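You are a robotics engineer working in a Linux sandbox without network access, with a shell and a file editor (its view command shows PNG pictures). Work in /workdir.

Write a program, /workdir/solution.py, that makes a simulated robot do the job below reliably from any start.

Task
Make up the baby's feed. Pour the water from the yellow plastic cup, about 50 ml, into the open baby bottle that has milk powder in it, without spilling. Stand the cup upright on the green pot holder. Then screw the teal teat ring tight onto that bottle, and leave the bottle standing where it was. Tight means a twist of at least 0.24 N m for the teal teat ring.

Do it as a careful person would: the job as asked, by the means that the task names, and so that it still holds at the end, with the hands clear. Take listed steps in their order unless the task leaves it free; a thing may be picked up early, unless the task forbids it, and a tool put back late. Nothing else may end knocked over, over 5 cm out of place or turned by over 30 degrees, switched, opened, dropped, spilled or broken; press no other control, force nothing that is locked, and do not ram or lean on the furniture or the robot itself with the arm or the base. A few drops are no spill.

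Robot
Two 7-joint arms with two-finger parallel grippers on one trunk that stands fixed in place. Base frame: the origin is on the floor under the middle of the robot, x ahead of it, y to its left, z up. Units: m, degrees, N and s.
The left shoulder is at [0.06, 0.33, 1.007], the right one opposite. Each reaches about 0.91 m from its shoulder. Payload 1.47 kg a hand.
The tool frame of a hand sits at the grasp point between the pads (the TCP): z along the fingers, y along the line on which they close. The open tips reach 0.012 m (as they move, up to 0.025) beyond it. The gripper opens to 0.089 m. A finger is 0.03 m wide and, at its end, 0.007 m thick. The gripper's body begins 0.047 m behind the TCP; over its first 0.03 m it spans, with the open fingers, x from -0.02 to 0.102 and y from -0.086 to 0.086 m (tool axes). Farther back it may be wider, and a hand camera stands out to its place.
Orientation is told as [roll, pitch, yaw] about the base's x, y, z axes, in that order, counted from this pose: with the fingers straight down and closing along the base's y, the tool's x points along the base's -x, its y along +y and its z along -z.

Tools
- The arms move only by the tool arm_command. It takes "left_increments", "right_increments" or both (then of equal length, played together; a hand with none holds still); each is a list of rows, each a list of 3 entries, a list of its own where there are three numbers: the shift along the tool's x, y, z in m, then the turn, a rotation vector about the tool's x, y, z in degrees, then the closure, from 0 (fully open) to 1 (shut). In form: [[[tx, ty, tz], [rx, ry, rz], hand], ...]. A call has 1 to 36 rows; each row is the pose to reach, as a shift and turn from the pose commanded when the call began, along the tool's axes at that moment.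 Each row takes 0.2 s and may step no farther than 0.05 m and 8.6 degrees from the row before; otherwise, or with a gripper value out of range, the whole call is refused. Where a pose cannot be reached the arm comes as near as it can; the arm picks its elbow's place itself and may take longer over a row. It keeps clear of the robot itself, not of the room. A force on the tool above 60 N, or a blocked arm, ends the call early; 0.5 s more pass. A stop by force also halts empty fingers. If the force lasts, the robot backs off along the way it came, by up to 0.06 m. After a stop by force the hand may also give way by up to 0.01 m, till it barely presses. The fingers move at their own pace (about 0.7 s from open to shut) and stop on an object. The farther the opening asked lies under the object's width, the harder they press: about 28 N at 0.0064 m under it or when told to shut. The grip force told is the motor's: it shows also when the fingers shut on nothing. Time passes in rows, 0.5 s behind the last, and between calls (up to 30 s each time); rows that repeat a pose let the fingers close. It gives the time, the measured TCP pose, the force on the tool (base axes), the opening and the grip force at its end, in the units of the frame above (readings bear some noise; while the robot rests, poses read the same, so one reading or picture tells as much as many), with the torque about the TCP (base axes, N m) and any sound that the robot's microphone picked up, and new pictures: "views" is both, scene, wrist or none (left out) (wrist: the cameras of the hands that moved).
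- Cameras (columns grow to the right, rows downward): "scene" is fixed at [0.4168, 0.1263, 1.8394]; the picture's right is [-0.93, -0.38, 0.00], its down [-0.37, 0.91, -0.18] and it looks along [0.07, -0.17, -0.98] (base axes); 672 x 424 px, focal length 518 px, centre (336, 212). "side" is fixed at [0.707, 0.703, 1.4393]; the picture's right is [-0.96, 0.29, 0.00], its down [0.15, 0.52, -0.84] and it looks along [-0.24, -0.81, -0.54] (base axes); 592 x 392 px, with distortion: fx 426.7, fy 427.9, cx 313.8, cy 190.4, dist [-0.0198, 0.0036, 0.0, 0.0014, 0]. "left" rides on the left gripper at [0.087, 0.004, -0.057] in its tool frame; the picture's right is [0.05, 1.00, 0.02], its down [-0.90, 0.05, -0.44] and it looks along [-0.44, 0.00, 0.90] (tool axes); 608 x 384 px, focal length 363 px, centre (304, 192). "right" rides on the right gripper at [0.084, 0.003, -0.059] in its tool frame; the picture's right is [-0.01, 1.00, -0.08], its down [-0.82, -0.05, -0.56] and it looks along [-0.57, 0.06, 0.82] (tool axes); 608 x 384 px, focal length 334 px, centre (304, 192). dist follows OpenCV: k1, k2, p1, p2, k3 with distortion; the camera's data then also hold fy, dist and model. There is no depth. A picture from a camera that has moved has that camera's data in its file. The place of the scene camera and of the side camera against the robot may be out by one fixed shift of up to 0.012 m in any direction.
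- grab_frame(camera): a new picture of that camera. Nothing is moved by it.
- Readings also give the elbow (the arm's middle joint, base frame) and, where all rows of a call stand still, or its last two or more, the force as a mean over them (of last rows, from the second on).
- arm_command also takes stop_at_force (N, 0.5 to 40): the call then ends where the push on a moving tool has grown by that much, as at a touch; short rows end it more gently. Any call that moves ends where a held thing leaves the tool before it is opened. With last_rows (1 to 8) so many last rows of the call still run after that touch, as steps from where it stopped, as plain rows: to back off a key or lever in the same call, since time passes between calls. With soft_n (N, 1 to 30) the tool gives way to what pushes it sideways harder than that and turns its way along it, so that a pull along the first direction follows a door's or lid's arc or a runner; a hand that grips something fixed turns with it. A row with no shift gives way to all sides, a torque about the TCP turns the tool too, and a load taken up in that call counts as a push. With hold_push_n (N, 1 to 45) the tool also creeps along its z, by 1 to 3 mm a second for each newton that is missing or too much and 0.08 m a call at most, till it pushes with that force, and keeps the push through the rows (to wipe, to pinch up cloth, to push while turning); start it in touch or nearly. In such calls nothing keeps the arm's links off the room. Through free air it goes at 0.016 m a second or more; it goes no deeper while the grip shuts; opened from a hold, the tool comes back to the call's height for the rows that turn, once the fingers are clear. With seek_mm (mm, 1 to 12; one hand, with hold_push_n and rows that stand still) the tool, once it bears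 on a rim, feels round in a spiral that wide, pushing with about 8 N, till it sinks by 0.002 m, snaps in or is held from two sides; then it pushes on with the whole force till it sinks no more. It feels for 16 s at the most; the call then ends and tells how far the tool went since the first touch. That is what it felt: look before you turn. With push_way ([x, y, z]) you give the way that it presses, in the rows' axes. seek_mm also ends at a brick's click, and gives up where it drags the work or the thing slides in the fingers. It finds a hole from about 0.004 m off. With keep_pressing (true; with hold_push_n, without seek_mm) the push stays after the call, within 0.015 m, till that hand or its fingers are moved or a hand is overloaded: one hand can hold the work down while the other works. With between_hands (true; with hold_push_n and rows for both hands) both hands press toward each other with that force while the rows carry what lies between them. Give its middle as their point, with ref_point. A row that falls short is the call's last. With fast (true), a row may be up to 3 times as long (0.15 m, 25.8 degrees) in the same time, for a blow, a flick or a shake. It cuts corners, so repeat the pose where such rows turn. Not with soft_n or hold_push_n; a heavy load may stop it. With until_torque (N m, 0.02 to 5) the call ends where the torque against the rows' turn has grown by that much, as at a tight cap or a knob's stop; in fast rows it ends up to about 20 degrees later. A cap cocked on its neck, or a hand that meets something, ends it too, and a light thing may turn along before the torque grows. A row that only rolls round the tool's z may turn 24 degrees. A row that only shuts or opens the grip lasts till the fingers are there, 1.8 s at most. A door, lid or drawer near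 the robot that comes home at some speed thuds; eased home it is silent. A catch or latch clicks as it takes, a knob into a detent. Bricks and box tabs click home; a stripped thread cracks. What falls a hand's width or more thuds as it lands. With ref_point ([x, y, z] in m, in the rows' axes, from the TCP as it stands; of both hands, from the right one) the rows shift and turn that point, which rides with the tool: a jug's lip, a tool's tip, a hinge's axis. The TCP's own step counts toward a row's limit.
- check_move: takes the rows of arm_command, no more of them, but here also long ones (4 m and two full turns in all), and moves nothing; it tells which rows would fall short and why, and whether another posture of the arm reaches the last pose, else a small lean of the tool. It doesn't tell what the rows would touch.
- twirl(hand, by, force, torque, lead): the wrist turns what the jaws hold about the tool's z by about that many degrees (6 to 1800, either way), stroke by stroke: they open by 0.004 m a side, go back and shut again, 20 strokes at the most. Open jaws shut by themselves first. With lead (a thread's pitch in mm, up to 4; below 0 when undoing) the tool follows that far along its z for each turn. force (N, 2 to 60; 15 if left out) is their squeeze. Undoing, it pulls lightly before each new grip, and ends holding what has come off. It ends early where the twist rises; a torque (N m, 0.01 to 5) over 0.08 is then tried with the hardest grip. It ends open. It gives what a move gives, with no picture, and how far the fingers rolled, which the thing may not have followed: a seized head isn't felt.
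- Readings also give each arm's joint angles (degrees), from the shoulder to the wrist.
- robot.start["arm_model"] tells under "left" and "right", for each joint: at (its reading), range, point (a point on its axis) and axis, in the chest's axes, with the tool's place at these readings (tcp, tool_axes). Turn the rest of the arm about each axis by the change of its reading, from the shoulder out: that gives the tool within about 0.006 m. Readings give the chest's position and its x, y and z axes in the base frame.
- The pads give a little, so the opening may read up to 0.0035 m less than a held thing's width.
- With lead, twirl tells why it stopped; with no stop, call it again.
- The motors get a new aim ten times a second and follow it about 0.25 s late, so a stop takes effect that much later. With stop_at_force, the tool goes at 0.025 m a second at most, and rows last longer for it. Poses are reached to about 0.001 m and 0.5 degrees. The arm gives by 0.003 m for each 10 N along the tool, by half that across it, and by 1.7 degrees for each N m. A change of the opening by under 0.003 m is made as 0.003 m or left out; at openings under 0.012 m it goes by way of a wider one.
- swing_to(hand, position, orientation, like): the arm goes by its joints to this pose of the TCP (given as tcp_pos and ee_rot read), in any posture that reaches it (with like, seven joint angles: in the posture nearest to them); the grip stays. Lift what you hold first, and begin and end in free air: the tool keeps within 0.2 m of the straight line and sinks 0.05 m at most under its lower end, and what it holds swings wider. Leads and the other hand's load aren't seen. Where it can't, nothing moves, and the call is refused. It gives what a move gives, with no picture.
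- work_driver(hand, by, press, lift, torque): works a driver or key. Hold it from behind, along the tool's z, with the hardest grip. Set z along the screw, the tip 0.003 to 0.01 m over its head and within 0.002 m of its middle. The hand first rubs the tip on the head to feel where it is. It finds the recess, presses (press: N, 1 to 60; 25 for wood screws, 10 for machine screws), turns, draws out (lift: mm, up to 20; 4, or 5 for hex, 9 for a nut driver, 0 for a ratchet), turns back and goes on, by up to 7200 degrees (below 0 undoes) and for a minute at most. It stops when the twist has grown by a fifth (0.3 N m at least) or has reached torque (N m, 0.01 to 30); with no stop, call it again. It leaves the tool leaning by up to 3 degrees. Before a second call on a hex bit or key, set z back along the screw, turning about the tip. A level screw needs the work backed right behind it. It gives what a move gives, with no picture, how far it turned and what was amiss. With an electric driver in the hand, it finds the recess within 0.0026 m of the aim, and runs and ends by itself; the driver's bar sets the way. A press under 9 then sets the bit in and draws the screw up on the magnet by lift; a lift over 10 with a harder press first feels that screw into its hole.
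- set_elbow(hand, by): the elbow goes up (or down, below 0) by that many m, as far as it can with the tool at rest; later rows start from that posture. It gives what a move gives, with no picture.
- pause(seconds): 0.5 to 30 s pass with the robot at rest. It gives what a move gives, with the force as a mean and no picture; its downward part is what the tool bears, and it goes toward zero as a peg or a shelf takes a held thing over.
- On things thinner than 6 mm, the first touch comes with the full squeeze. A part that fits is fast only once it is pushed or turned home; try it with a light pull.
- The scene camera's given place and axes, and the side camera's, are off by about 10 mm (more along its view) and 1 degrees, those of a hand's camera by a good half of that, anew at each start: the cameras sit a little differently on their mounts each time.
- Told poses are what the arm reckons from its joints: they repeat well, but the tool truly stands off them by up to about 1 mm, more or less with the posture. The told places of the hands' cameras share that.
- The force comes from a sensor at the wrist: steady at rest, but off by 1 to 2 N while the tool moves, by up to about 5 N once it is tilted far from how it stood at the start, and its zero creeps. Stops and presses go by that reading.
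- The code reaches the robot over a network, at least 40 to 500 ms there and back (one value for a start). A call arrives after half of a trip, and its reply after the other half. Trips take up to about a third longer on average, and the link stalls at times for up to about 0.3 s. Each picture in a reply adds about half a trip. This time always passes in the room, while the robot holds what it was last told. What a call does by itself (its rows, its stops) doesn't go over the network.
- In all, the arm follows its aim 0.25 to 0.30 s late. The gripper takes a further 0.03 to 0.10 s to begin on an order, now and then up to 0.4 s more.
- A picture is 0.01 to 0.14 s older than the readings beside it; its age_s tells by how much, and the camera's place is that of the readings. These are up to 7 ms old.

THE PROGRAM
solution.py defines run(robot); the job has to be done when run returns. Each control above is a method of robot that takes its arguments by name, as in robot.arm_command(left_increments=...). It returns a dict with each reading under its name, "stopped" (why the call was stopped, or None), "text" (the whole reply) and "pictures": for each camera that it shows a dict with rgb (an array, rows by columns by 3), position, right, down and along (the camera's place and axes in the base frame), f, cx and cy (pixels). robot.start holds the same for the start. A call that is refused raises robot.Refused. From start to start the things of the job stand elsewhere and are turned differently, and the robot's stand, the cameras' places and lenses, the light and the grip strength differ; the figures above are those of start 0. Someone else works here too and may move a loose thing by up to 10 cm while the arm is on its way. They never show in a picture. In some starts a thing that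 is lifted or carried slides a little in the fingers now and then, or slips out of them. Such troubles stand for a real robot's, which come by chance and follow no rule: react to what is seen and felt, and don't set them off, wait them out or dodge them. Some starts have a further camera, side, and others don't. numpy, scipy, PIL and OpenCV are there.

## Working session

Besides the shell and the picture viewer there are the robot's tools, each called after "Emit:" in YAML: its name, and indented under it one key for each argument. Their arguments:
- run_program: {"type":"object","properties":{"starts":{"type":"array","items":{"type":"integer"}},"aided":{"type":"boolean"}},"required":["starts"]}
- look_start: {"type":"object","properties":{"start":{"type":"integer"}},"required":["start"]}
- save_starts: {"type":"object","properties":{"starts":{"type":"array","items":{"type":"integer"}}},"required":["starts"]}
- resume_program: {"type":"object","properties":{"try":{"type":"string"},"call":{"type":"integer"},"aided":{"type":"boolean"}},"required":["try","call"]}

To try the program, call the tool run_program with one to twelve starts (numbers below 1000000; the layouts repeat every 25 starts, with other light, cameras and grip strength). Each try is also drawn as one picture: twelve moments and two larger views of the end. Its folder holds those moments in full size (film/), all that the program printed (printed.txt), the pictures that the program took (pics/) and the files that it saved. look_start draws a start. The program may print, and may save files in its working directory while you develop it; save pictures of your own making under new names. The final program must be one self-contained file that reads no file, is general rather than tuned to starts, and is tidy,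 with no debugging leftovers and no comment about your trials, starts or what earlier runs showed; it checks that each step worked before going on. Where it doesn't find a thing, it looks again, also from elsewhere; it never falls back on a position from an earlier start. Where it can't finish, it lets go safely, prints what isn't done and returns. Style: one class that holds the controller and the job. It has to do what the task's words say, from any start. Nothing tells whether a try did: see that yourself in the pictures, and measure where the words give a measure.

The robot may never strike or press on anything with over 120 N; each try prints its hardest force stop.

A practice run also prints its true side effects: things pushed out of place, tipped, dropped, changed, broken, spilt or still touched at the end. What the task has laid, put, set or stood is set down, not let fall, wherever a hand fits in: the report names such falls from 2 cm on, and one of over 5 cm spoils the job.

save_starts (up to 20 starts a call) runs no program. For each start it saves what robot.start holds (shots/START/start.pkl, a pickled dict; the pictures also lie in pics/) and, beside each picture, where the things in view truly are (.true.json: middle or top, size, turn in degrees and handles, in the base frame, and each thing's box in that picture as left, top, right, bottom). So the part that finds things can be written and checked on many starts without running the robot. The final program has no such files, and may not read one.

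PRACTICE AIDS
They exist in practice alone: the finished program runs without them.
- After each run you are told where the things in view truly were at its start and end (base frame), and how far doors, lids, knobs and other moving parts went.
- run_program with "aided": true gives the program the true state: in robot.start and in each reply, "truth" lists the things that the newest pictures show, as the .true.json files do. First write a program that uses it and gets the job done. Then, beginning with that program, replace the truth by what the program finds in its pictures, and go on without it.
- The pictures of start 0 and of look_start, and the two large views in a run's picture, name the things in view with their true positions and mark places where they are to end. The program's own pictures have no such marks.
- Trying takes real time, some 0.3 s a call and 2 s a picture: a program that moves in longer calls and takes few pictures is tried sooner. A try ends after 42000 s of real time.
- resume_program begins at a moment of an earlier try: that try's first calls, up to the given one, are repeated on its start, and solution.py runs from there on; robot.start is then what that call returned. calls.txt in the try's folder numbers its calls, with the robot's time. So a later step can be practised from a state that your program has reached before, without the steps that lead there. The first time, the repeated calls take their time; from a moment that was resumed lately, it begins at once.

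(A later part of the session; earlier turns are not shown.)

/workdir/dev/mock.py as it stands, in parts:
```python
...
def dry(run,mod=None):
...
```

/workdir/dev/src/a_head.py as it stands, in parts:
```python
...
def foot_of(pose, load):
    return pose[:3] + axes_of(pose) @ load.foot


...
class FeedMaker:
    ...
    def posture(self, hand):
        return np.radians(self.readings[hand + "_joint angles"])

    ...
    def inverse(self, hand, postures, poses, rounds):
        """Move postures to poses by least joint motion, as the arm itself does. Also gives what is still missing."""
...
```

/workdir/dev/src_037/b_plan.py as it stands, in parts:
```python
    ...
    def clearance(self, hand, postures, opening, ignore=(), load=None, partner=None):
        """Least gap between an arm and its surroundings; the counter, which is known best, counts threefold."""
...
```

View /workdir/dev/m1.png

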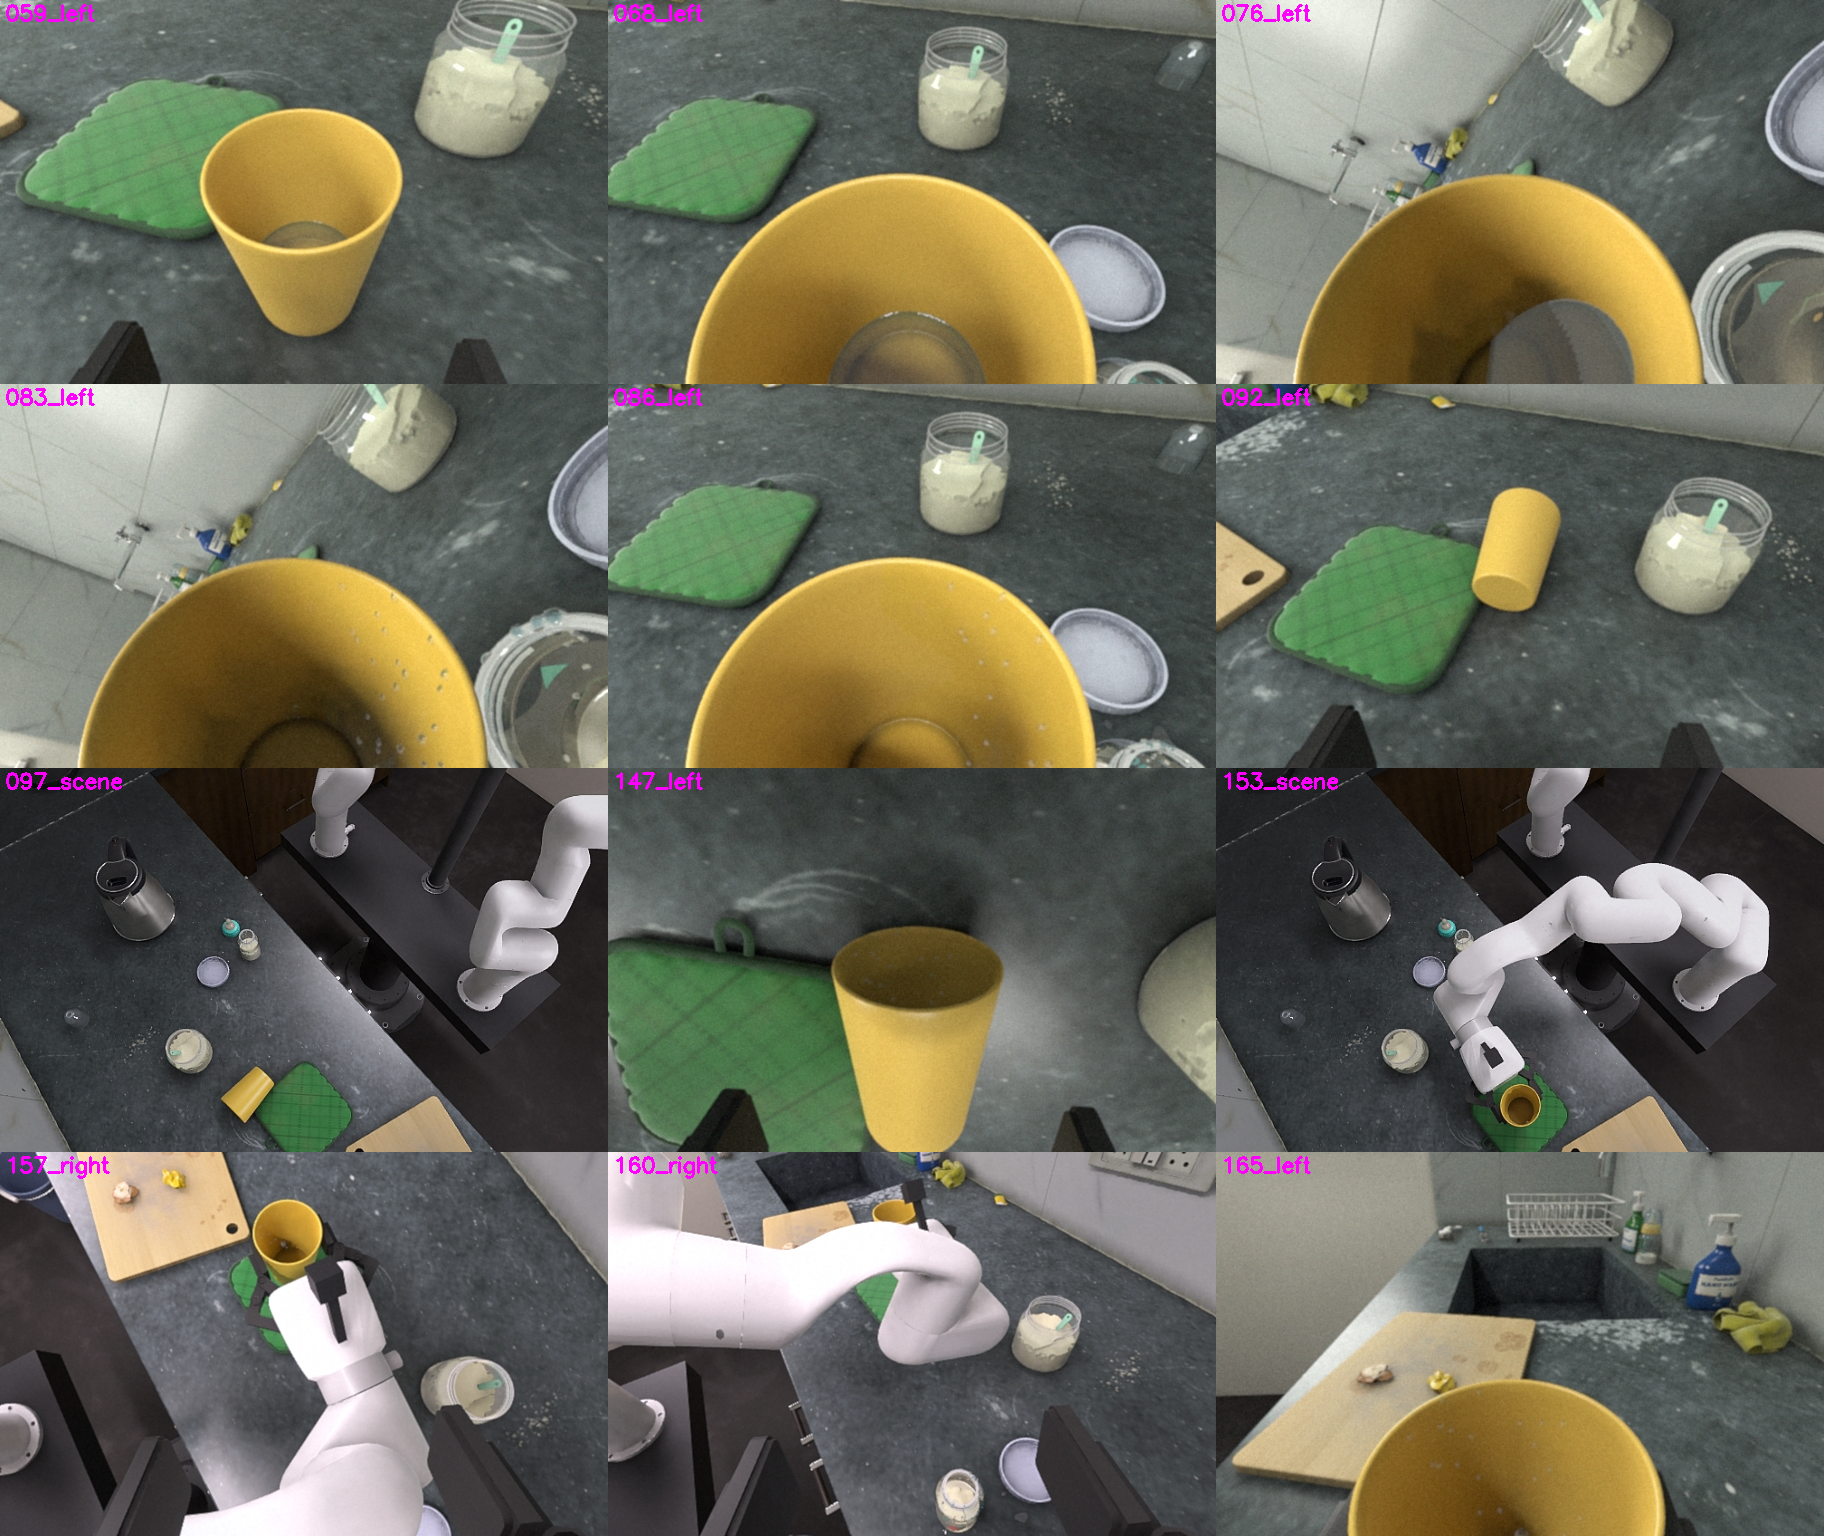

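```bash
cd /workdir && python - <<'EOF'
import cv2,numpy as np
d='runs/037_start5007/pics/'
for n in '004 064 097 153 175'.split():
    h=cv2.cvtColor(cv2.imread(d+n+'_scene.png'),cv2.COLOR_BGR2HSV); m=((h[...,0]>42)&(h[...,0]<72)&(h[...,1]>80)).astype(np.uint8); m=cv2.morphologyEx(m,cv2.MORPH_OPEN,np.ones((5,5)))
    y,x=np.nonzero(m); print(n,'mat left',x.min(),'right',x.max(),'top',y.min())
EOF
sed -n 64,76p runs/033_start3007/calls.txt; echo; sed -n 64,76p runs/034_start3007/calls.txt; sed -n 361,375p solution.py; sed -n 429,444p solution.py; sed -n 995,1026p solution.py; sed -n 308,341p solution.py; cat dev/mock.py | head -60
```

```text
004 mat left 273 right 378 top 316
064 mat left 273 right 378 top 316
097 mat left 284 right 388 top 326
153 mat left 283 right 388 top 339
175 mat left 283 right 388 top 326
64 123.9 s arm_command
65 127.6 s pause
66 131.7 s arm_command
67 131.9 s grab_frame
68 132.9 s arm_command
69 137.0 s arm_command
70 137.2 s grab_frame
71 139.9 s arm_command
72 141.3 s pause
73 142.6 s arm_command
74 144.7 s arm_command
75 144.8 s grab_frame
76 146.3 s arm_command

64 133.7 s arm_command
65 137.3 s pause
66 141.4 s arm_command
67 141.6 s grab_frame
68 142.7 s arm_command
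69 146.8 s arm_command
70 146.9 s grab_frame
71 151.5 s arm_command
72 151.7 s grab_frame
73 154.1 s swing_to
74 156.8 s swing_to
75 157.0 s grab_frame
76 159.5 s swing_to

    def retreat(self, hand, pose):
        """The path from a grasp back along the fingers and then up into free air."""
        back = shifted(pose, -STAND_OFF * axes_of(pose)[:, 2])
        bearing, reach = self.polar(hand, back)
        pull_in = max(0, reach - np.interp(pose[5], (30, 90), (0.8, 0.56)))
        return np.array([pose, back, shifted(back, max(0, self.top + HOVER - back[2]) * UP - pull_in * along(bearing))])

    def carry_path(self, hand, start, end, load, height):
        """Up till the load's foot is at a height over the counter, round the shoulder, and to over the end."""
        first, last = (shifted(pose, (self.top + height - foot_of(pose, load)[2]) * UP) for pose in (start, end))
        bearings, reaches = self.polar(hand, [first, last])
        middle = (first + last) / 2
        middle[:2] = (self.shoulder(hand) + reaches.mean() * along(bearings.mean()))[:2]
        return np.array([start, first, middle, last])

    def ways_to_stand(self, hand, pose, posture, load, foot):
        """Ways to carry a load to a place and leave it there; the bottle if possible turned as it was at first."""
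        unturned = pose[3] - self.bottle_turn
        options = list(itertools.product([unturned, *self.headings(hand, foot, load.dip)], CARRY_HEIGHTS))
        ends = [standing_pose(load, foot, heading) for heading, _ in options]
        paths = [self.carry_path(hand, pose, end, load, height) for end, (_, height) in zip(ends, options)]
        postures, costs = self.trace_carry(hand, posture, paths, load)
        leaving = [np.vstack([path[-1], self.retreat(hand, end)]) for path, end in zip(paths, ends)]
        postures, parting = self.trace(hand, postures, leaving, APPROACH_OPENING[load.name], ignore=[load.name])
        headings, heights = np.transpose(options)
        costs += parting + postures ** 2 @ TWIST_COST / 2 + 5 * heights + np.abs(headings - pose[3]) / 400
        if load.name == "bottle" and pose[5] < 90:
            costs += np.minimum(3, ((headings - unturned) / 15) ** 2) * (4 if self.tight else 1)
        return self.ranked(costs, path=paths)


    def follow(self, hand, poses, **options):
        """Run poses as rows. True if a stop that the options ask for ended them; any other stop is an error."""
        for first in range(0, len(poses), MOST_ROWS):
            chunk, start = np.array(poses[first:first + MOST_ROWS]), self.aim[hand]
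            shifts = (chunk[:, :3] - start[:3]) @ axes_of(start)
            turns = Rotation.from_matrix(axes_of(start).T @ axes_of(chunk)).as_rotvec(degrees=True)
            closure = 1 - self.opening[hand] / OPEN
            rows = [[shift, turn, closure] for shift, turn in zip(shifts.tolist(), turns.tolist())]
            self.readings = self.robot.arm_command(**{hand + "_increments": rows}, **options)
            stopped = self.readings["stopped"]
            short = np.linalg.norm(self.measured(hand)[:3] - chunk[-1, :3]) > 0.01
            self.aim[hand] = self.measured(hand, chunk[-1]) if stopped or short else chunk[-1]
            self.check_load(hand)
            if stopped and options:
                return True
            if stopped or short:
                raise RuntimeError(f"the {hand} arm did not get there: {stopped or 'it fell short'}")
        return False

    def move(self, hand, waypoints, speed=0.2, spin=35, **options):
        """Go straight from waypoint to waypoint, easing in and out."""
        start, poses = self.aim[hand].copy(), []
        start[3] = waypoints[0][3] + wrap(start[3] - waypoints[0][3])
        for end in waypoints:
            change = end - start
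            seconds = 1.5 * max(np.linalg.norm(change[:3]) / speed, np.abs(change[3:]).sum() / spin)
            count = int(np.ceil(seconds / ROW_SECONDS))
            poses += [start + change * share ** 2 * (3 - 2 * share) for share in np.linspace(0, 1, count + 1)[1:]]
            start = end
        return self.follow(hand, poses, **options)


    def trace(self, hand, postures, paths, opening, **surroundings):
        """Follow a batch of paths in thought. Gives the last postures, and costs: infinite where one can't be run."""
        paths = np.asarray(paths)
        postures = np.array(np.broadcast_to(postures, (len(paths), 7)))
        low, high = self.arms[hand]["range"].copy()
        low[1], low[3], high[3] = np.radians([-MOST_LEAN_BACK, *ELBOW_RANGE])
        steps = [paths[:, 0]]
        for leg in range(1, paths.shape[1]):
            change = paths[:, leg] - paths[:, leg - 1]
            length, turn = np.linalg.norm(change[:, :3], axis=1).max(), np.abs(change[:, 3:]).max()
            count = int(np.ceil(max(length / 0.03, turn / 12)))
            steps += [paths[:, leg - 1] + change * step / count for step in range(1, count + 1)]
        costs = np.zeros(len(paths))
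        for poses in steps:
            alive = np.flatnonzero(np.isfinite(costs))
            if not alive.size:
                break
            reached, missing = self.inverse(hand, postures[alive], poses[alive], 3)
            stride = np.degrees(np.abs(reached - postures[alive]).max(1))
            margin = np.degrees(np.minimum(reached - low, high - reached).min(1))
            gap = self.clearance(hand, reached, opening, **surroundings)
            cost = (np.maximum([2 - gap / 0.015, 1.2 - margin / 20, stride / 20 - 1], 0) ** 2).sum(0)
            cost[(missing > 0.002) | (gap < 0.004) | (margin < 3) | (stride > 45)] = np.inf
            postures[alive], costs[alive] = reached, np.maximum(costs[alive], cost)
        return postures, costs

    def trace_carry(self, hand, posture, paths, load, partner=None):
        """As trace, with a load that counts once the first, upright leg is over."""
        paths, opening = np.array(paths), GRIP_WIDTH[load.name]
        touching = [load.name, "bottle"] if load.name == "ring" and self.capped else [load.name]
        postures, lifting = self.trace(hand, posture, paths[:, :2], opening, ignore=touching, partner=partner)
        postures, costs = self.trace(hand, postures, paths[:, 1:], opening, load=load, partner=partner)
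        return postures, costs + lifting / 4
"kinematic dry run of the job on stored maps"
import sys; sys.path.insert(0,'dev')
from tv import *
import traceback
class Robot:
    class Refused(Exception): pass
    def __init__(s,f): s.f=f; s.start=f.robot.start; s.q={h:PARKED.copy() for h in HANDS}; s.w=dict.fromkeys(HANDS,OPEN); s.t=0; s.turn=0; s.n=0; s.rise=-1
    def rep(s,stopped=None):
        r={'stopped':stopped}; s.n+=1
        for h in HANDS:
            p,R,_,_=s.f.forward(h,s.q[h]); r[h+'_tcp_pos']=p[0]; r[h+'_ee_rot']=Rotation.from_matrix(R[0]@FINGERS_DOWN).as_euler('xyz',degrees=True)
            r[h+'_joint angles']=np.degrees(s.q[h]); r[h+'_grip_width']=s.w[h]; r[h+'_ft_torque']=[0,0,.6*(s.turn>10 and s.w[h]<.05)]; r[h+'_force']=[0,0,0]
        return r
    def pause(s,seconds): return s.rep()
    def swing_to(s,hand,position,orientation,like): s.rise=max(getattr(s,'rise',-1),s.f.forward(hand,np.linspace(s.q[hand],np.radians(like),9))[1][:,2,2].max()); s.q[hand]=np.radians(like); s.t+=2.5; return s.rep()
    def arm_command(s,stop_at_force=None,until_torque=None,**k):
        (key,rows),=k.items(); h=key.split('_')[0]; p,R,_,_=s.f.forward(h,s.q[h]); last=(np.zeros(3),Rotation.identity()); stop=None; assert 0<len(rows)<=36
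        for t,r,c in rows:
            Q=Rotation.from_rotvec(r,degrees=True); st=(last[1].inv()*Q).as_rotvec(degrees=True); assert np.linalg.norm(t-last[0])<=.05 and np.linalg.norm(st)<=(24 if np.abs(st[:2]).max()<.01 else 8.6),(t,r); last=(np.array(t),Q)
            pose=pose_of(p[0]+R[0]@t,R[0]@Q.as_matrix()); s.q[h]=s.f.inverse(h,s.q[h],pose,4)[0][0]; s.t+=.2
            L=s.f.held.get(h)
            if stop_at_force and L and foot_of(pose,L)[2]-s.f.top<{'ring':.0855,'cup':.012,'bottle':0}[L.name]: stop='force'; break
        w=(1-c)*OPEN; s.w[h]=w+SQUEEZE if any(abs(w+SQUEEZE-g)<1e-6 for g in GRIP_WIDTH.values()) else w; s.t+=.7
        if until_torque: s.turn+=1; stop='torque' if s.turn>10 else None
        return s.rep(stop)
def dry(run,mod=None):
    f=loadmap(run); f.robot=Robot(f); f.readings=f.robot.rep(); f.aim={h:f.measured(h) for h in HANDS}; log=[]
    if mod: mod(f)
    f.home=f.place['bottle']
    f.survey=f.look=f.measure_cup=f.measure_ring=f.glance=lambda *a,**k:{'clear':1}; f.refit=lambda v,n,near:near; f.water_share=f.covered=lambda *a:0; f.fit_bottle=lambda v,p,r:(f.place['bottle'],1)
    g0=f.grasp; f.grasp=lambda w:(log.append('%s:%s%.1f'%(w.load.name[0],w.hand[0],w.cost)),g0(w))
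    e0=f.empty_cup; f.empty_cup=lambda h,o:(log.append('pour%d,%d,%.2f'%o),e0(h,o))
    s0=f.shift; f.shift=lambda n,p:(log.append('shift %s %s'%(n,(p[:2]*100).astype(int))),s0(n,p))
    t=time.time()
    try: f.work(); res='OK'
    except RuntimeError as e: res='FAIL %s @%s'%(e,[x.name for x in traceback.extract_tb(e.__traceback__)][2:])
    print(run.split('start')[1],*log,'turn%d rise%.2f'%(f.bottle_turn,f.robot.rise),res,'%ds %dcalls cpu%.0f'%(f.robot.t,f.robot.n,time.time()-t),flush=True); return f
if __name__=='__main__':
    for run in RUNS:
        if len(sys.argv)<2 or run[14:] in sys.argv: dry(run)
```

```bash
cd /workdir && cat > dev/t7.py <<'EOF'
import sys; sys.path.insert(0,'dev')
from mock import *
import mock
run='runs/034_start3007'
def mod(f):
    b0=f.bring_over
    def bring(hand,foot):
        if f.held[hand].name=='cup':
            f0=f.follow
            def follow(h,poses,**k):
                q=f.posture(h); L=f.held[h]; last=foot_of(f.aim[h],L)
                for i,p in enumerate(poses):
                    r=f.inverse(h,q,p,4)[0][0]; ft=foot_of(p,L)
                    print('%.1fs'%(.2*(i+1)),'foot',(ft-[0,0,f.top])*1e3,'ang',p[3:],'v%.2f'%(np.linalg.norm(ft-last)/.2),'qdot%.0f'%(np.degrees(np.abs(r-q).max())/.2),'gap%.0f'%(1e3*f.clearance(h,r[None],.067,load=L)[0]),np.degrees(r).round()); q=r; last=ft
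                return f0(h,poses,**k)
            f.follow=follow; b0(hand,foot); f.follow=f0; raise RuntimeError('done')
        b0(hand,foot)
    f.bring_over=bring
f=dry(run,mod)
for k,t in f.T.items():
    if t['centre'][2]>.84 and t['centre'][2]<.95 and abs(t['centre'][1])<.4 and t['centre'][0]<.85: print(k,t['centre'],t.get('size'))
EOF
python dev/t7.py; python - <<'EOF'
import cv2,numpy as np,glob
for p in sorted(glob.glob('/workdir/runs/033_start3007/pics/*_scene.png'))[:5]:
    h=cv2.cvtColor(cv2.imread(p),cv2.COLOR_BGR2HSV); m=((h[...,0]>42)&(h[...,0]<72)&(h[...,1]>80)).astype(np.uint8); m=cv2.morphologyEx(m,cv2.MORPH_OPEN,np.ones((5,5)))
    y,x=np.nonzero(m); print(p[-13:],'mat left',x.min(),'right',x.max(),'top',y.min())
EOF
```

```text
0.2s foot [492.1 -14.2  75. ] ang [15.9  0.  20. ] v0.03 qdot3 gap38 [ 57.  10.   3. 124. -85.  67. 130.]
0.4s foot [503.4  -0.4  75. ] ang [16.3  0.  20. ] v0.09 qdot8 gap49 [ 56.   9.   2. 125. -86.  65. 130.]
0.6s foot [519.3  19.2  75. ] ang [16.8  0.  20. ] v0.13 qdot11 gap55 [ 54.   8.  -0. 126. -88.  63. 130.]
0.8s foot [537.6  41.7  75. ] ang [17.5  0.  20. ] v0.14 qdot13 gap61 [ 52.   7.  -2. 127. -90.  60. 130.]
1.0s foot [555.8  64.2  75. ] ang [18.1  0.  20. ] v0.14 qdot13 gap74 [ 50.   7.  -4. 127. -92.  58. 130.]
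1.2s foot [571.8  83.7  75. ] ang [18.6  0.  20. ] v0.13 qdot11 gap77 [ 48.   7.  -6. 127. -94.  55. 130.]
1.4s foot [583.   97.6  75. ] ang [19.  0. 20.] v0.09 qdot8 gap67 [ 47.   7.  -7. 127. -96.  54. 130.]
1.6s foot [587.3 102.9  75. ] ang [19.2  0.  20. ] v0.03 qdot3 gap64 [ 46.   7.  -7. 127. -96.  53. 131.]
1.8s foot [589.5 108.   75. ] ang [19.3  0.  20. ] v0.03 qdot3 gap62 [ 46.   7.  -8. 127. -97.  53. 131.]
2.0s foot [595.3 121.9  75. ] ang [19.6  0.  20. ] v0.08 qdot7 gap58 [ 45.   6.  -8. 128. -98.  51. 131.]
2.2s foot [603.7 141.9  75. ] ang [20.1  0.  20. ] v0.11 qdot10 gap57 [  43.    6.  -10.  129. -100.   50.  131.]
2.4s foot [613.7 165.7  75. ] ang [20.6  0.  20. ] v0.13 qdot12 gap57 [  41.    5.  -12.  129. -103.   47.  132.]
2.6s foot [624.2 190.7  75. ] ang [21.2  0.  20. ] v0.14 qdot13 gap57 [  39.    5.  -13.  129. -105.   45.  133.]
2.8s foot [634.2 214.5  75. ] ang [21.7  0.  20. ] v0.13 qdot13 gap57 [  37.    5.  -15.  129. -108.   43.  134.]
3.0s foot [642.7 234.5  75. ] ang [22.2  0.  20. ] v0.11 qdot11 gap57 [  36.    6.  -17.  128. -110.   41.  135.]
3.2s foot [648.5 248.4  75. ] ang [22.5  0.  20. ] v0.08 qdot8 gap57 [  35.    6.  -18.  128. -112.   39.  135.]
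3.4s foot [650.7 253.5  75. ] ang [22.6  0.  20. ] v0.03 qdot3 gap57 [  34.    6.  -18.  128. -112.   39.  135.]
3007 c:l1.0 pour15,1,0.07 turn0 rise-0.34 FAIL done @['stand_cup', 'bring'] 46s 18calls cpu9
plastic cup [0.58, 0.092, 0.897] [0.074, 0.072, 0.1]
baby bottle [0.515, -0.113, 0.893] [0.053, 0.053, 0.092]
pot holder [0.653, 0.254, 0.853] [0.17, 0.188, 0.011]
teal teat ring [0.519, -0.199, 0.874] [0.046, 0.046, 0.054]
milk powder jar [0.775, 0.022, 0.894] [0.091, 0.091, 0.094]
measuring scoop [0.795, 0.016, 0.888] [0.079, 0.026, 0.018]
jar lid [0.624, -0.123, 0.854] [0.082, 0.082, 0.014]
000_scene.png mat left 118 right 233 top 102
004_scene.png mat left 118 right 233 top 102
065_scene.png mat left 118 right 233 top 102
098_scene.png mat left 113 right 229 top 103
142_scene.png mat left 112 right 229 top 104
```

Emit:
run_program:
  starts: [5017,5018,5019,5020,5021,5022,5023,5024]

```text
start 5017: the program ran to its end; ended at 499 s after 226 calls; force stops 0; side effects: none; picture: runs/038_start5017/film.png
truly, at the start (base frame, m): plastic cup middle [0.51, 0.127, 0.896], turned -128.0 degrees; baby bottle middle [0.914, -0.152, 0.892], turned -130.0 degrees; pot holder middle [0.727, 0.338, 0.851], turned 95.0 degrees
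truly, at the end (base frame, m): plastic cup middle [0.729, 0.33, 0.906], turned -150.0 degrees; baby bottle middle [0.913, -0.152, 0.892], turned -134.0 degrees; pot holder middle [0.728, 0.339, 0.851], turned 95.0 degrees
truly, parts that move: sink light switch turns from -7 (shut) to 7 (open) degrees: -7 at the start, -7 to -7 on the way, -7 at the end; ceiling light switch turns from -7 (shut) to 7 (open) degrees: 7 at the start, 7 to 7 on the way, 7 at the end; left socket switch turns from -7 (shut) to 7 (open) degrees: -7 at the start, -7 to -7 on the way, -7 at the end; right socket switch turns from -7 (shut) to 7 (open) degrees: -7 at the start, -7 to -7 on the way, -7 at the end; kettle switch turns from 0 (shut) to 12 (open) degrees: 0 at the start, 0 to 0 on the way, 0 at the end; kettle lid turns from 0 (shut) to 80 (open) degrees: -0 at the start, -0 to -0 on the way, -0 at the end
The ring is tight at 0.41 N m after 791 degrees.
The feed is made up.

start 5018: the program ran to its end; ended at 641 s after 336 calls; force stops 0; side effects: none; picture: runs/038_start5018/film.png
truly, at the start (base frame, m): plastic cup middle [0.487, -0.319, 0.892], turned 70.0 degrees; baby bottle middle [0.711, -0.562, 0.888], turned 79.0 degrees; pot holder middle [0.608, -0.127, 0.847], turned -109.0 degrees; kettle lid middle [0.384, -0.689, 1.026], turned to -0.0 degrees (shut 0.0, open 80.0); kettle switch middle [0.277, -0.694, 1.03], turned to 0.0 degrees (shut 0.0, open 12.0); teal teat ring middle [0.321, -0.524, 0.869], turned -141.0 degrees; electric kettle middle [0.357, -0.69, 0.938], turned -177.0 degrees; jar lid middle [0.478, -0.46, 0.849], turned -174.0 degrees; milk powder jar middle [0.587, -0.377, 0.889], turned 180.0 degrees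; measuring scoop middle [0.584, -0.398, 0.882], turned 89.0 degrees
truly, at the end (base frame, m): plastic cup middle [0.609, -0.126, 0.902], turned 33.0 degrees; baby bottle middle [0.711, -0.561, 0.888], turned 81.0 degrees; pot holder middle [0.608, -0.127, 0.847], turned -109.0 degrees; kettle switch middle [0.27, -0.693, 1.03], turned to 0.0 degrees (shut 0.0, open 12.0); kettle lid middle [0.377, -0.695, 1.026], turned to -0.0 degrees (shut 0.0, open 80.0); electric kettle middle [0.35, -0.694, 0.938], turned 179.0 degrees
truly, parts that move: kettle lid turns from 0 (shut) to 80 (open) degrees: -0 at the start, -0 to -0 on the way, -0 at the end; kettle switch turns from 0 (shut) to 12 (open) degrees: 0 at the start, 0 to 0 on the way, 0 at the end; right socket switch turns from -7 (shut) to 7 (open) degrees: -7 at the start, -7 to -7 on the way, -7 at the end; left socket switch turns from -7 (shut) to 7 (open) degrees: -7 at the start, -7 to -7 on the way, -7 at the end; right middle cupboard door turns from 0 (shut) to 92 (open) degrees: 0 at the start, 0 to 0 on the way, 0 at the end
The ring is tight at 0.48 N m after 797 degrees.
Trouble: the right arm found no clear way
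Trouble: the bottle is not where it was expected
The feed is made up.

start 5019: the program ran to its end; ended at 420 s after 224 calls; force stops 0; side effects: none; picture: runs/038_start5019/film.png
truly, at the start (base frame, m): plastic cup middle [0.442, -0.063, 0.904], turned -138.0 degrees; baby bottle middle [0.784, -0.174, 0.9], turned 163.0 degrees; pot holder middle [0.457, 0.183, 0.86], turned -172.0 degrees; teal teat ring middle [0.477, -0.242, 0.881], turned -120.0 degrees; kettle lid middle [0.674, -0.387, 1.039], turned to -0.0 degrees (shut 0.0, open 80.0)
truly, at the end (base frame, m): plastic cup middle [0.461, 0.187, 0.914], turned -97.0 degrees; baby bottle middle [0.782, -0.172, 0.9], turned 164.0 degrees; pot holder middle [0.457, 0.182, 0.86], turned -172.0 degrees
truly, parts that move: kettle lid turns from 0 (shut) to 80 (open) degrees: -0 at the start, -0 to -0 on the way, -0 at the end; kettle switch turns from 0 (shut) to 12 (open) degrees: 0 at the start, 0 to 0 on the way, 0 at the end; right socket switch turns from -7 (shut) to 7 (open) degrees: -7 at the start, -7 to -7 on the way, -7 at the end
The ring is tight at 0.42 N m after 790 degrees.
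The feed is made up.

start 5020: the program ran to its end; ended at 351 s after 193 calls; force stops 0; side effects: none; picture: runs/038_start5020/film.png
truly, at the start (base frame, m): plastic cup middle [0.725, -0.2, 0.901], turned -9.0 degrees; baby bottle middle [0.51, -0.175, 0.897], turned 101.0 degrees; pot holder middle [0.504, 0.141, 0.857], turned 28.0 degrees; teal teat ring middle [0.611, -0.243, 0.878], turned -123.0 degrees
truly, at the end (base frame, m): plastic cup middle [0.51, 0.145, 0.911], turned -19.0 degrees; baby bottle middle [0.51, -0.175, 0.897], turned 101.0 degrees; pot holder middle [0.504, 0.141, 0.857], turned 28.0 degrees
truly, parts that move: kettle lid turns from 0 (shut) to 80 (open) degrees: -0 at the start, -0 to -0 on the way, -0 at the end; kettle switch turns from 0 (shut) to 12 (open) degrees: 0 at the start, 0 to 0 on the way, 0 at the end
The ring is tight at 0.44 N m after 794 degrees.
The feed is made up.

start 5021: the program ran to its end; ended at 369 s after 188 calls; force stops 0; side effects: none; picture: runs/038_start5021/film.png
truly, at the start (base frame, m): plastic cup middle [0.566, -0.104, 0.902], turned 159.0 degrees; baby bottle middle [0.497, -0.286, 0.898], turned -173.0 degrees; pot holder middle [0.722, 0.218, 0.858], turned -1.0 degrees
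truly, at the end (base frame, m): plastic cup middle [0.72, 0.205, 0.912], turned 175.0 degrees; baby bottle middle [0.498, -0.285, 0.898], turned -173.0 degrees; pot holder middle [0.722, 0.219, 0.858], turned -1.0 degrees
truly, parts that move: kettle switch turns from 0 (shut) to 12 (open) degrees: 0 at the start, 0 to 0 on the way, 0 at the end; kettle lid turns from 0 (shut) to 80 (open) degrees: -0 at the start, -0 to -0 on the way, -0 at the end
The ring is tight at 0.44 N m after 791 degrees.
The feed is made up.

start 5022: the program ran to its end; ended at 661 s after 332 calls; force stops 0; side effects: none; picture: runs/038_start5022/film.png
truly, at the start (base frame, m): plastic cup middle [0.475, -0.078, 0.895], turned 2.0 degrees; baby bottle middle [0.693, -0.249, 0.891], turned 159.0 degrees; pot holder middle [0.439, 0.144, 0.85], turned -118.0 degrees; milk powder jar middle [0.607, -0.033, 0.892], turned -105.0 degrees; measuring scoop middle [0.626, -0.041, 0.885], turned 164.0 degrees; kettle switch middle [0.591, -0.486, 1.033], turned to 0.0 degrees (shut 0.0, open 12.0); teal teat ring middle [0.508, -0.176, 0.872], turned -108.0 degrees
truly, at the end (base frame, m): plastic cup middle [0.436, 0.136, 0.905], turned 19.0 degrees; baby bottle middle [0.693, -0.249, 0.891], turned 159.0 degrees; pot holder middle [0.439, 0.144, 0.85], turned -118.0 degrees; kettle switch middle [0.591, -0.486, 1.033], turned to 0.0 degrees (shut 0.0, open 12.0)
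truly, parts that move: kettle switch turns from 0 (shut) to 12 (open) degrees: 0 at the start, 0 to 0 on the way, 0 at the end; kettle lid turns from 0 (shut) to 80 (open) degrees: -0 at the start, -0 to -0 on the way, -0 at the end; right socket switch turns from -7 (shut) to 7 (open) degrees: -7 at the start, -7 to -7 on the way, -7 at the end; left socket switch turns from -7 (shut) to 7 (open) degrees: -7 at the start, -7 to -7 on the way, -7 at the end; sink light switch turns from -7 (shut) to 7 (open) degrees: -7 at the start, -7 to -7 on the way, -7 at the end; right middle cupboard door turns from 0 (shut) to 92 (open) degrees: 0 at the start, 0 to 0 on the way, 0 at the end
Trouble: the ring is not where it was expected
Trouble: the ring is not where it was expected
Trouble: the ring is not where it was expected
Trouble: there is no clear way to get at the ring
Trouble: there is no clear way to get at the ring
Trouble: there is no clear way to get at the ring
Not done: screwing the ring tight

start 5023: the program ran to its end; ended at 372 s after 188 calls; force stops 0; side effects: none; picture: runs/038_start5023/film.png
truly, at the start (base frame, m): plastic cup middle [0.436, -0.04, 0.91], turned -99.0 degrees; baby bottle middle [0.484, -0.186, 0.906], turned 84.0 degrees; pot holder middle [0.54, 0.164, 0.865], turned 6.0 degrees; teal teat ring middle [0.588, -0.204, 0.887], turned -97.0 degrees
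truly, at the end (base frame, m): plastic cup middle [0.538, 0.151, 0.92], turned -94.0 degrees; baby bottle middle [0.484, -0.185, 0.906], turned 84.0 degrees; pot holder middle [0.541, 0.164, 0.865], turned 6.0 degrees
truly, parts that move: kettle switch turns from 0 (shut) to 12 (open) degrees: 0 at the start, 0 to 0 on the way, 0 at the end; kettle lid turns from 0 (shut) to 80 (open) degrees: -0 at the start, -0 to -0 on the way, -0 at the end
The ring is tight at 0.45 N m after 791 degrees.
The feed is made up.

start 5024: the program ran to its end; ended at 463 s after 225 calls; force stops 0; side effects: none; picture: runs/038_start5024/film.png
truly, at the start (base frame, m): plastic cup middle [0.429, 0.319, 0.904], turned -98.0 degrees; baby bottle middle [0.716, 0.464, 0.9], turned -31.0 degrees; pot holder middle [0.354, 0.531, 0.86], turned 127.0 degrees; teal teat ring middle [0.576, 0.177, 0.881], turned -22.0 degrees
truly, at the end (base frame, m): plastic cup middle [0.354, 0.527, 0.914], turned -62.0 degrees; baby bottle middle [0.716, 0.464, 0.9], turned -30.0 degrees; pot holder middle [0.354, 0.531, 0.86], turned 127.0 degrees
truly, parts that move: ceiling light switch turns from -7 (shut) to 7 (open) degrees: 7 at the start, 7 to 7 on the way, 7 at the end; sink light switch turns from -7 (shut) to 7 (open) degrees: -7 at the start, -7 to -7 on the way, -7 at the end; left socket switch turns from -7 (shut) to 7 (open) degrees: -7 at the start, -7 to -7 on the way, -7 at the end; right socket switch turns from -7 (shut) to 7 (open) degrees: -7 at the start, -7 to -7 on the way, -7 at the end; kettle lid turns from 0 (shut) to 80 (open) degrees: -0 at the start, -0 to -0 on the way, -0 at the end; kettle switch turns from 0 (shut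) to 12 (open) degrees: 0 at the start, 0 to 0 on the way, 0 at the end
The ring is tight at 0.41 N m after 787 degrees.
The feed is made up.
```

```bash
cd /workdir; ls runs/038_start5022/pics | grep png | tr '\n' ' '; echo; echo;  ls runs/038_start5018/pics | grep png | tr '\n' ' '
```

```text
000_left.png 000_right.png 000_scene.png 000_side.png 004_scene.png 006_left.png 008_left.png 011_left.png 013_left.png 016_left.png 018_left.png 021_left.png 023_left.png 026_left.png 030_right.png 032_right.png 034_right.png 037_right.png 040_right.png 042_right.png 045_right.png 047_right.png 050_right.png 058_left.png 060_left.png 066_scene.png 068_right.png 070_left.png 074_left.png 078_left.png 085_left.png 088_left.png 091_scene.png 094_right.png 098_left.png 104_left.png 113_right.png 115_right.png 125_right.png 131_scene.png 133_left.png 135_left.png 137_left.png 139_left.png 142_left.png 144_left.png 146_left.png 148_left.png 150_left.png 154_right.png 156_right.png 158_right.png 161_right.png 163_right.png 165_right.png 167_right.png 169_right.png 172_right.png 179_right.png 184_scene.png 186_left.png 188_left.png 190_left.png 192_left.png 194_left.png 196_left.png 199_left.png 201_left.png 203_left.png 206_right.png 208_right.png 210_right.png 213_right.png 215_right.png 217_right.png 219_right.png 221_right.png 223_right.png 232_right.png 234_right.png 244_right.png 249_scene.png 251_left.png 253_left.png 255_left.png 257_left.png 259_left.png 261_left.png 263_left.png 266_left.png 268_left.png 271_right.png 273_right.png 275_right.png 277_right.png 279_right.png 281_right.png 284_right.png 286_right.png 288_right.png 292_scene.png 294_left.png 296_left.png 298_left.png 300_left.png 302_left.png 304_left.png 306_left.png 308_left.png 310_left.png 314_right.png 316_right.png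 318_right.png 320_right.png 322_right.png 324_right.png 326_right.png 328_right.png 330_right.png 333_scene.png 335_left.png 337_left.png 339_left.png 341_left.png 343_left.png 345_left.png 347_left.png 349_left.png 351_left.png 355_right.png 357_right.png 359_right.png 361_right.png 363_right.png 365_right.png 367_right.png 369_right.png 371_right.png 

000_left.png 000_right.png 000_scene.png 000_side.png 004_scene.png 006_left.png 008_left.png 011_left.png 013_left.png 016_left.png 018_left.png 021_left.png 023_left.png 026_left.png 030_right.png 032_right.png 034_right.png 037_right.png 039_right.png 042_right.png 044_right.png 047_right.png 049_right.png 057_right.png 060_right.png 071_right.png 081_left.png 083_left.png 088_scene.png 091_right.png 095_left.png 098_left.png 102_left.png 108_left.png 111_left.png 114_scene.png 116_right.png 118_left.png 124_left.png 133_left.png 135_left.png 144_right.png 146_right.png 153_right.png 155_left.png 156_right.png 160_right.png 240_right.png 246_left.png 256_scene.png 258_left.png 260_left.png 262_left.png 264_left.png 266_left.png 268_left.png 270_left.png 272_left.png 274_left.png 278_right.png 280_right.png 282_right.png 284_right.png 286_right.png 288_right.png 290_right.png 292_right.png 294_right.png 301_right.png 303_right.png 315_right.png 320_scene.png 322_left.png 324_left.png 326_left.png 328_left.png 330_left.png 332_left.png 334_left.png 336_left.png 338_left.png 342_right.png 344_right.png 346_right.png 348_right.png 350_right.png 352_right.png 354_right.png 356_right.png 358_right.png 365_right.png 367_right.png 375_right.png 
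```

View /workdir/runs/038_start5022/film.png

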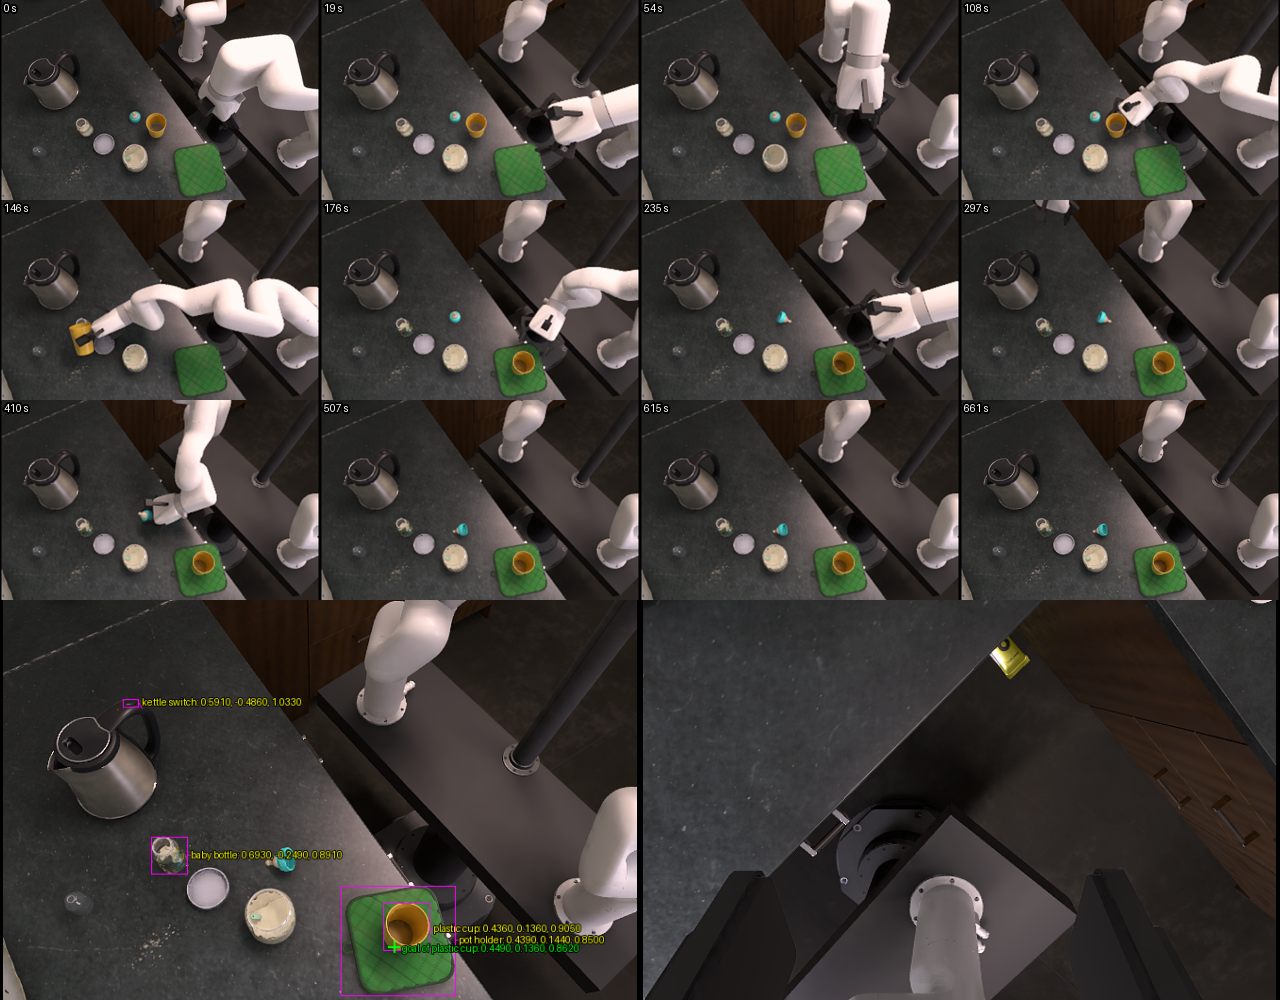

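View /workdir/runs/038_start5018/film.png

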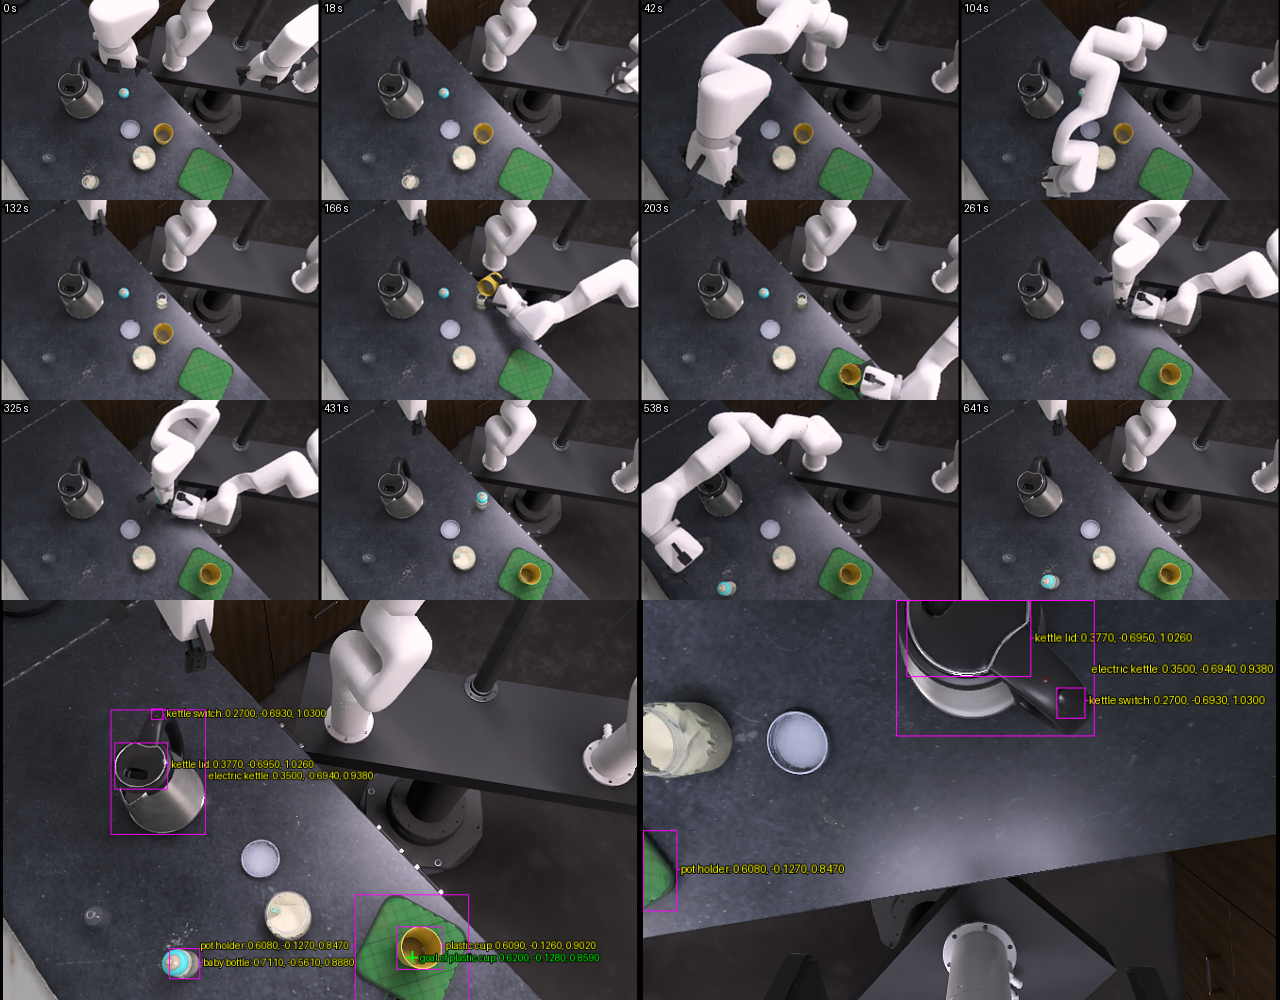

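```bash
cd /workdir && cat > dev/show.py <<'EOF'
import cv2,numpy as np,sys,glob
run,cols,w=sys.argv[1],int(sys.argv[2]),int(sys.argv[3]); d='runs/'+run.replace('_','_start')+'/pics/'; T=[]
for n in sys.argv[4:]:
    p=glob.glob(d+'%03d_*.png'%int(n))[0]; im=cv2.resize(cv2.imread(p),(w,w*384//608),interpolation=cv2.INTER_AREA); cv2.putText(im,p[len(d):-4],(5,20),0,.6,(255,0,255),2); T.append(im)
while len(T)%cols: T.append(T[0]*0)
cv2.imwrite('dev/m1.png',np.vstack([np.hstack(T[i:i+cols]) for i in range(0,len(T),cols)]))
EOF
python dev/show.py 038_5022 4 480 91 104 113 115 125 131 179 184 232 234 244 249; sed -n 78,106p runs/038_start5022/calls.txt | tr '\n' ';'
```

```text
78 166.5 s grab_frame;79 168.7 s arm_command;80 172.5 s arm_command;81 173.6 s arm_command;82 175.8 s arm_command;83 175.9 s grab_frame;84 178.0 s arm_command;85 180.3 s swing_to;86 182.3 s swing_to;87 185.4 s swing_to;88 187.3 s swing_to;89 189.4 s arm_command;90 190.9 s arm_command;91 191.1 s grab_frame;92 192.6 s arm_command;93 192.8 s grab_frame;94 197.1 s arm_command;95 198.9 s arm_command;96 204.6 s arm_command;97 205.7 s arm_command;98 209.8 s arm_command;99 210.9 s arm_command;100 213.0 s arm_command;101 213.2 s grab_frame;102 215.5 s arm_command;103 217.2 s swing_to;104 219.3 s swing_to;105 221.5 s swing_to;106 221.7 s grab_frame;
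```

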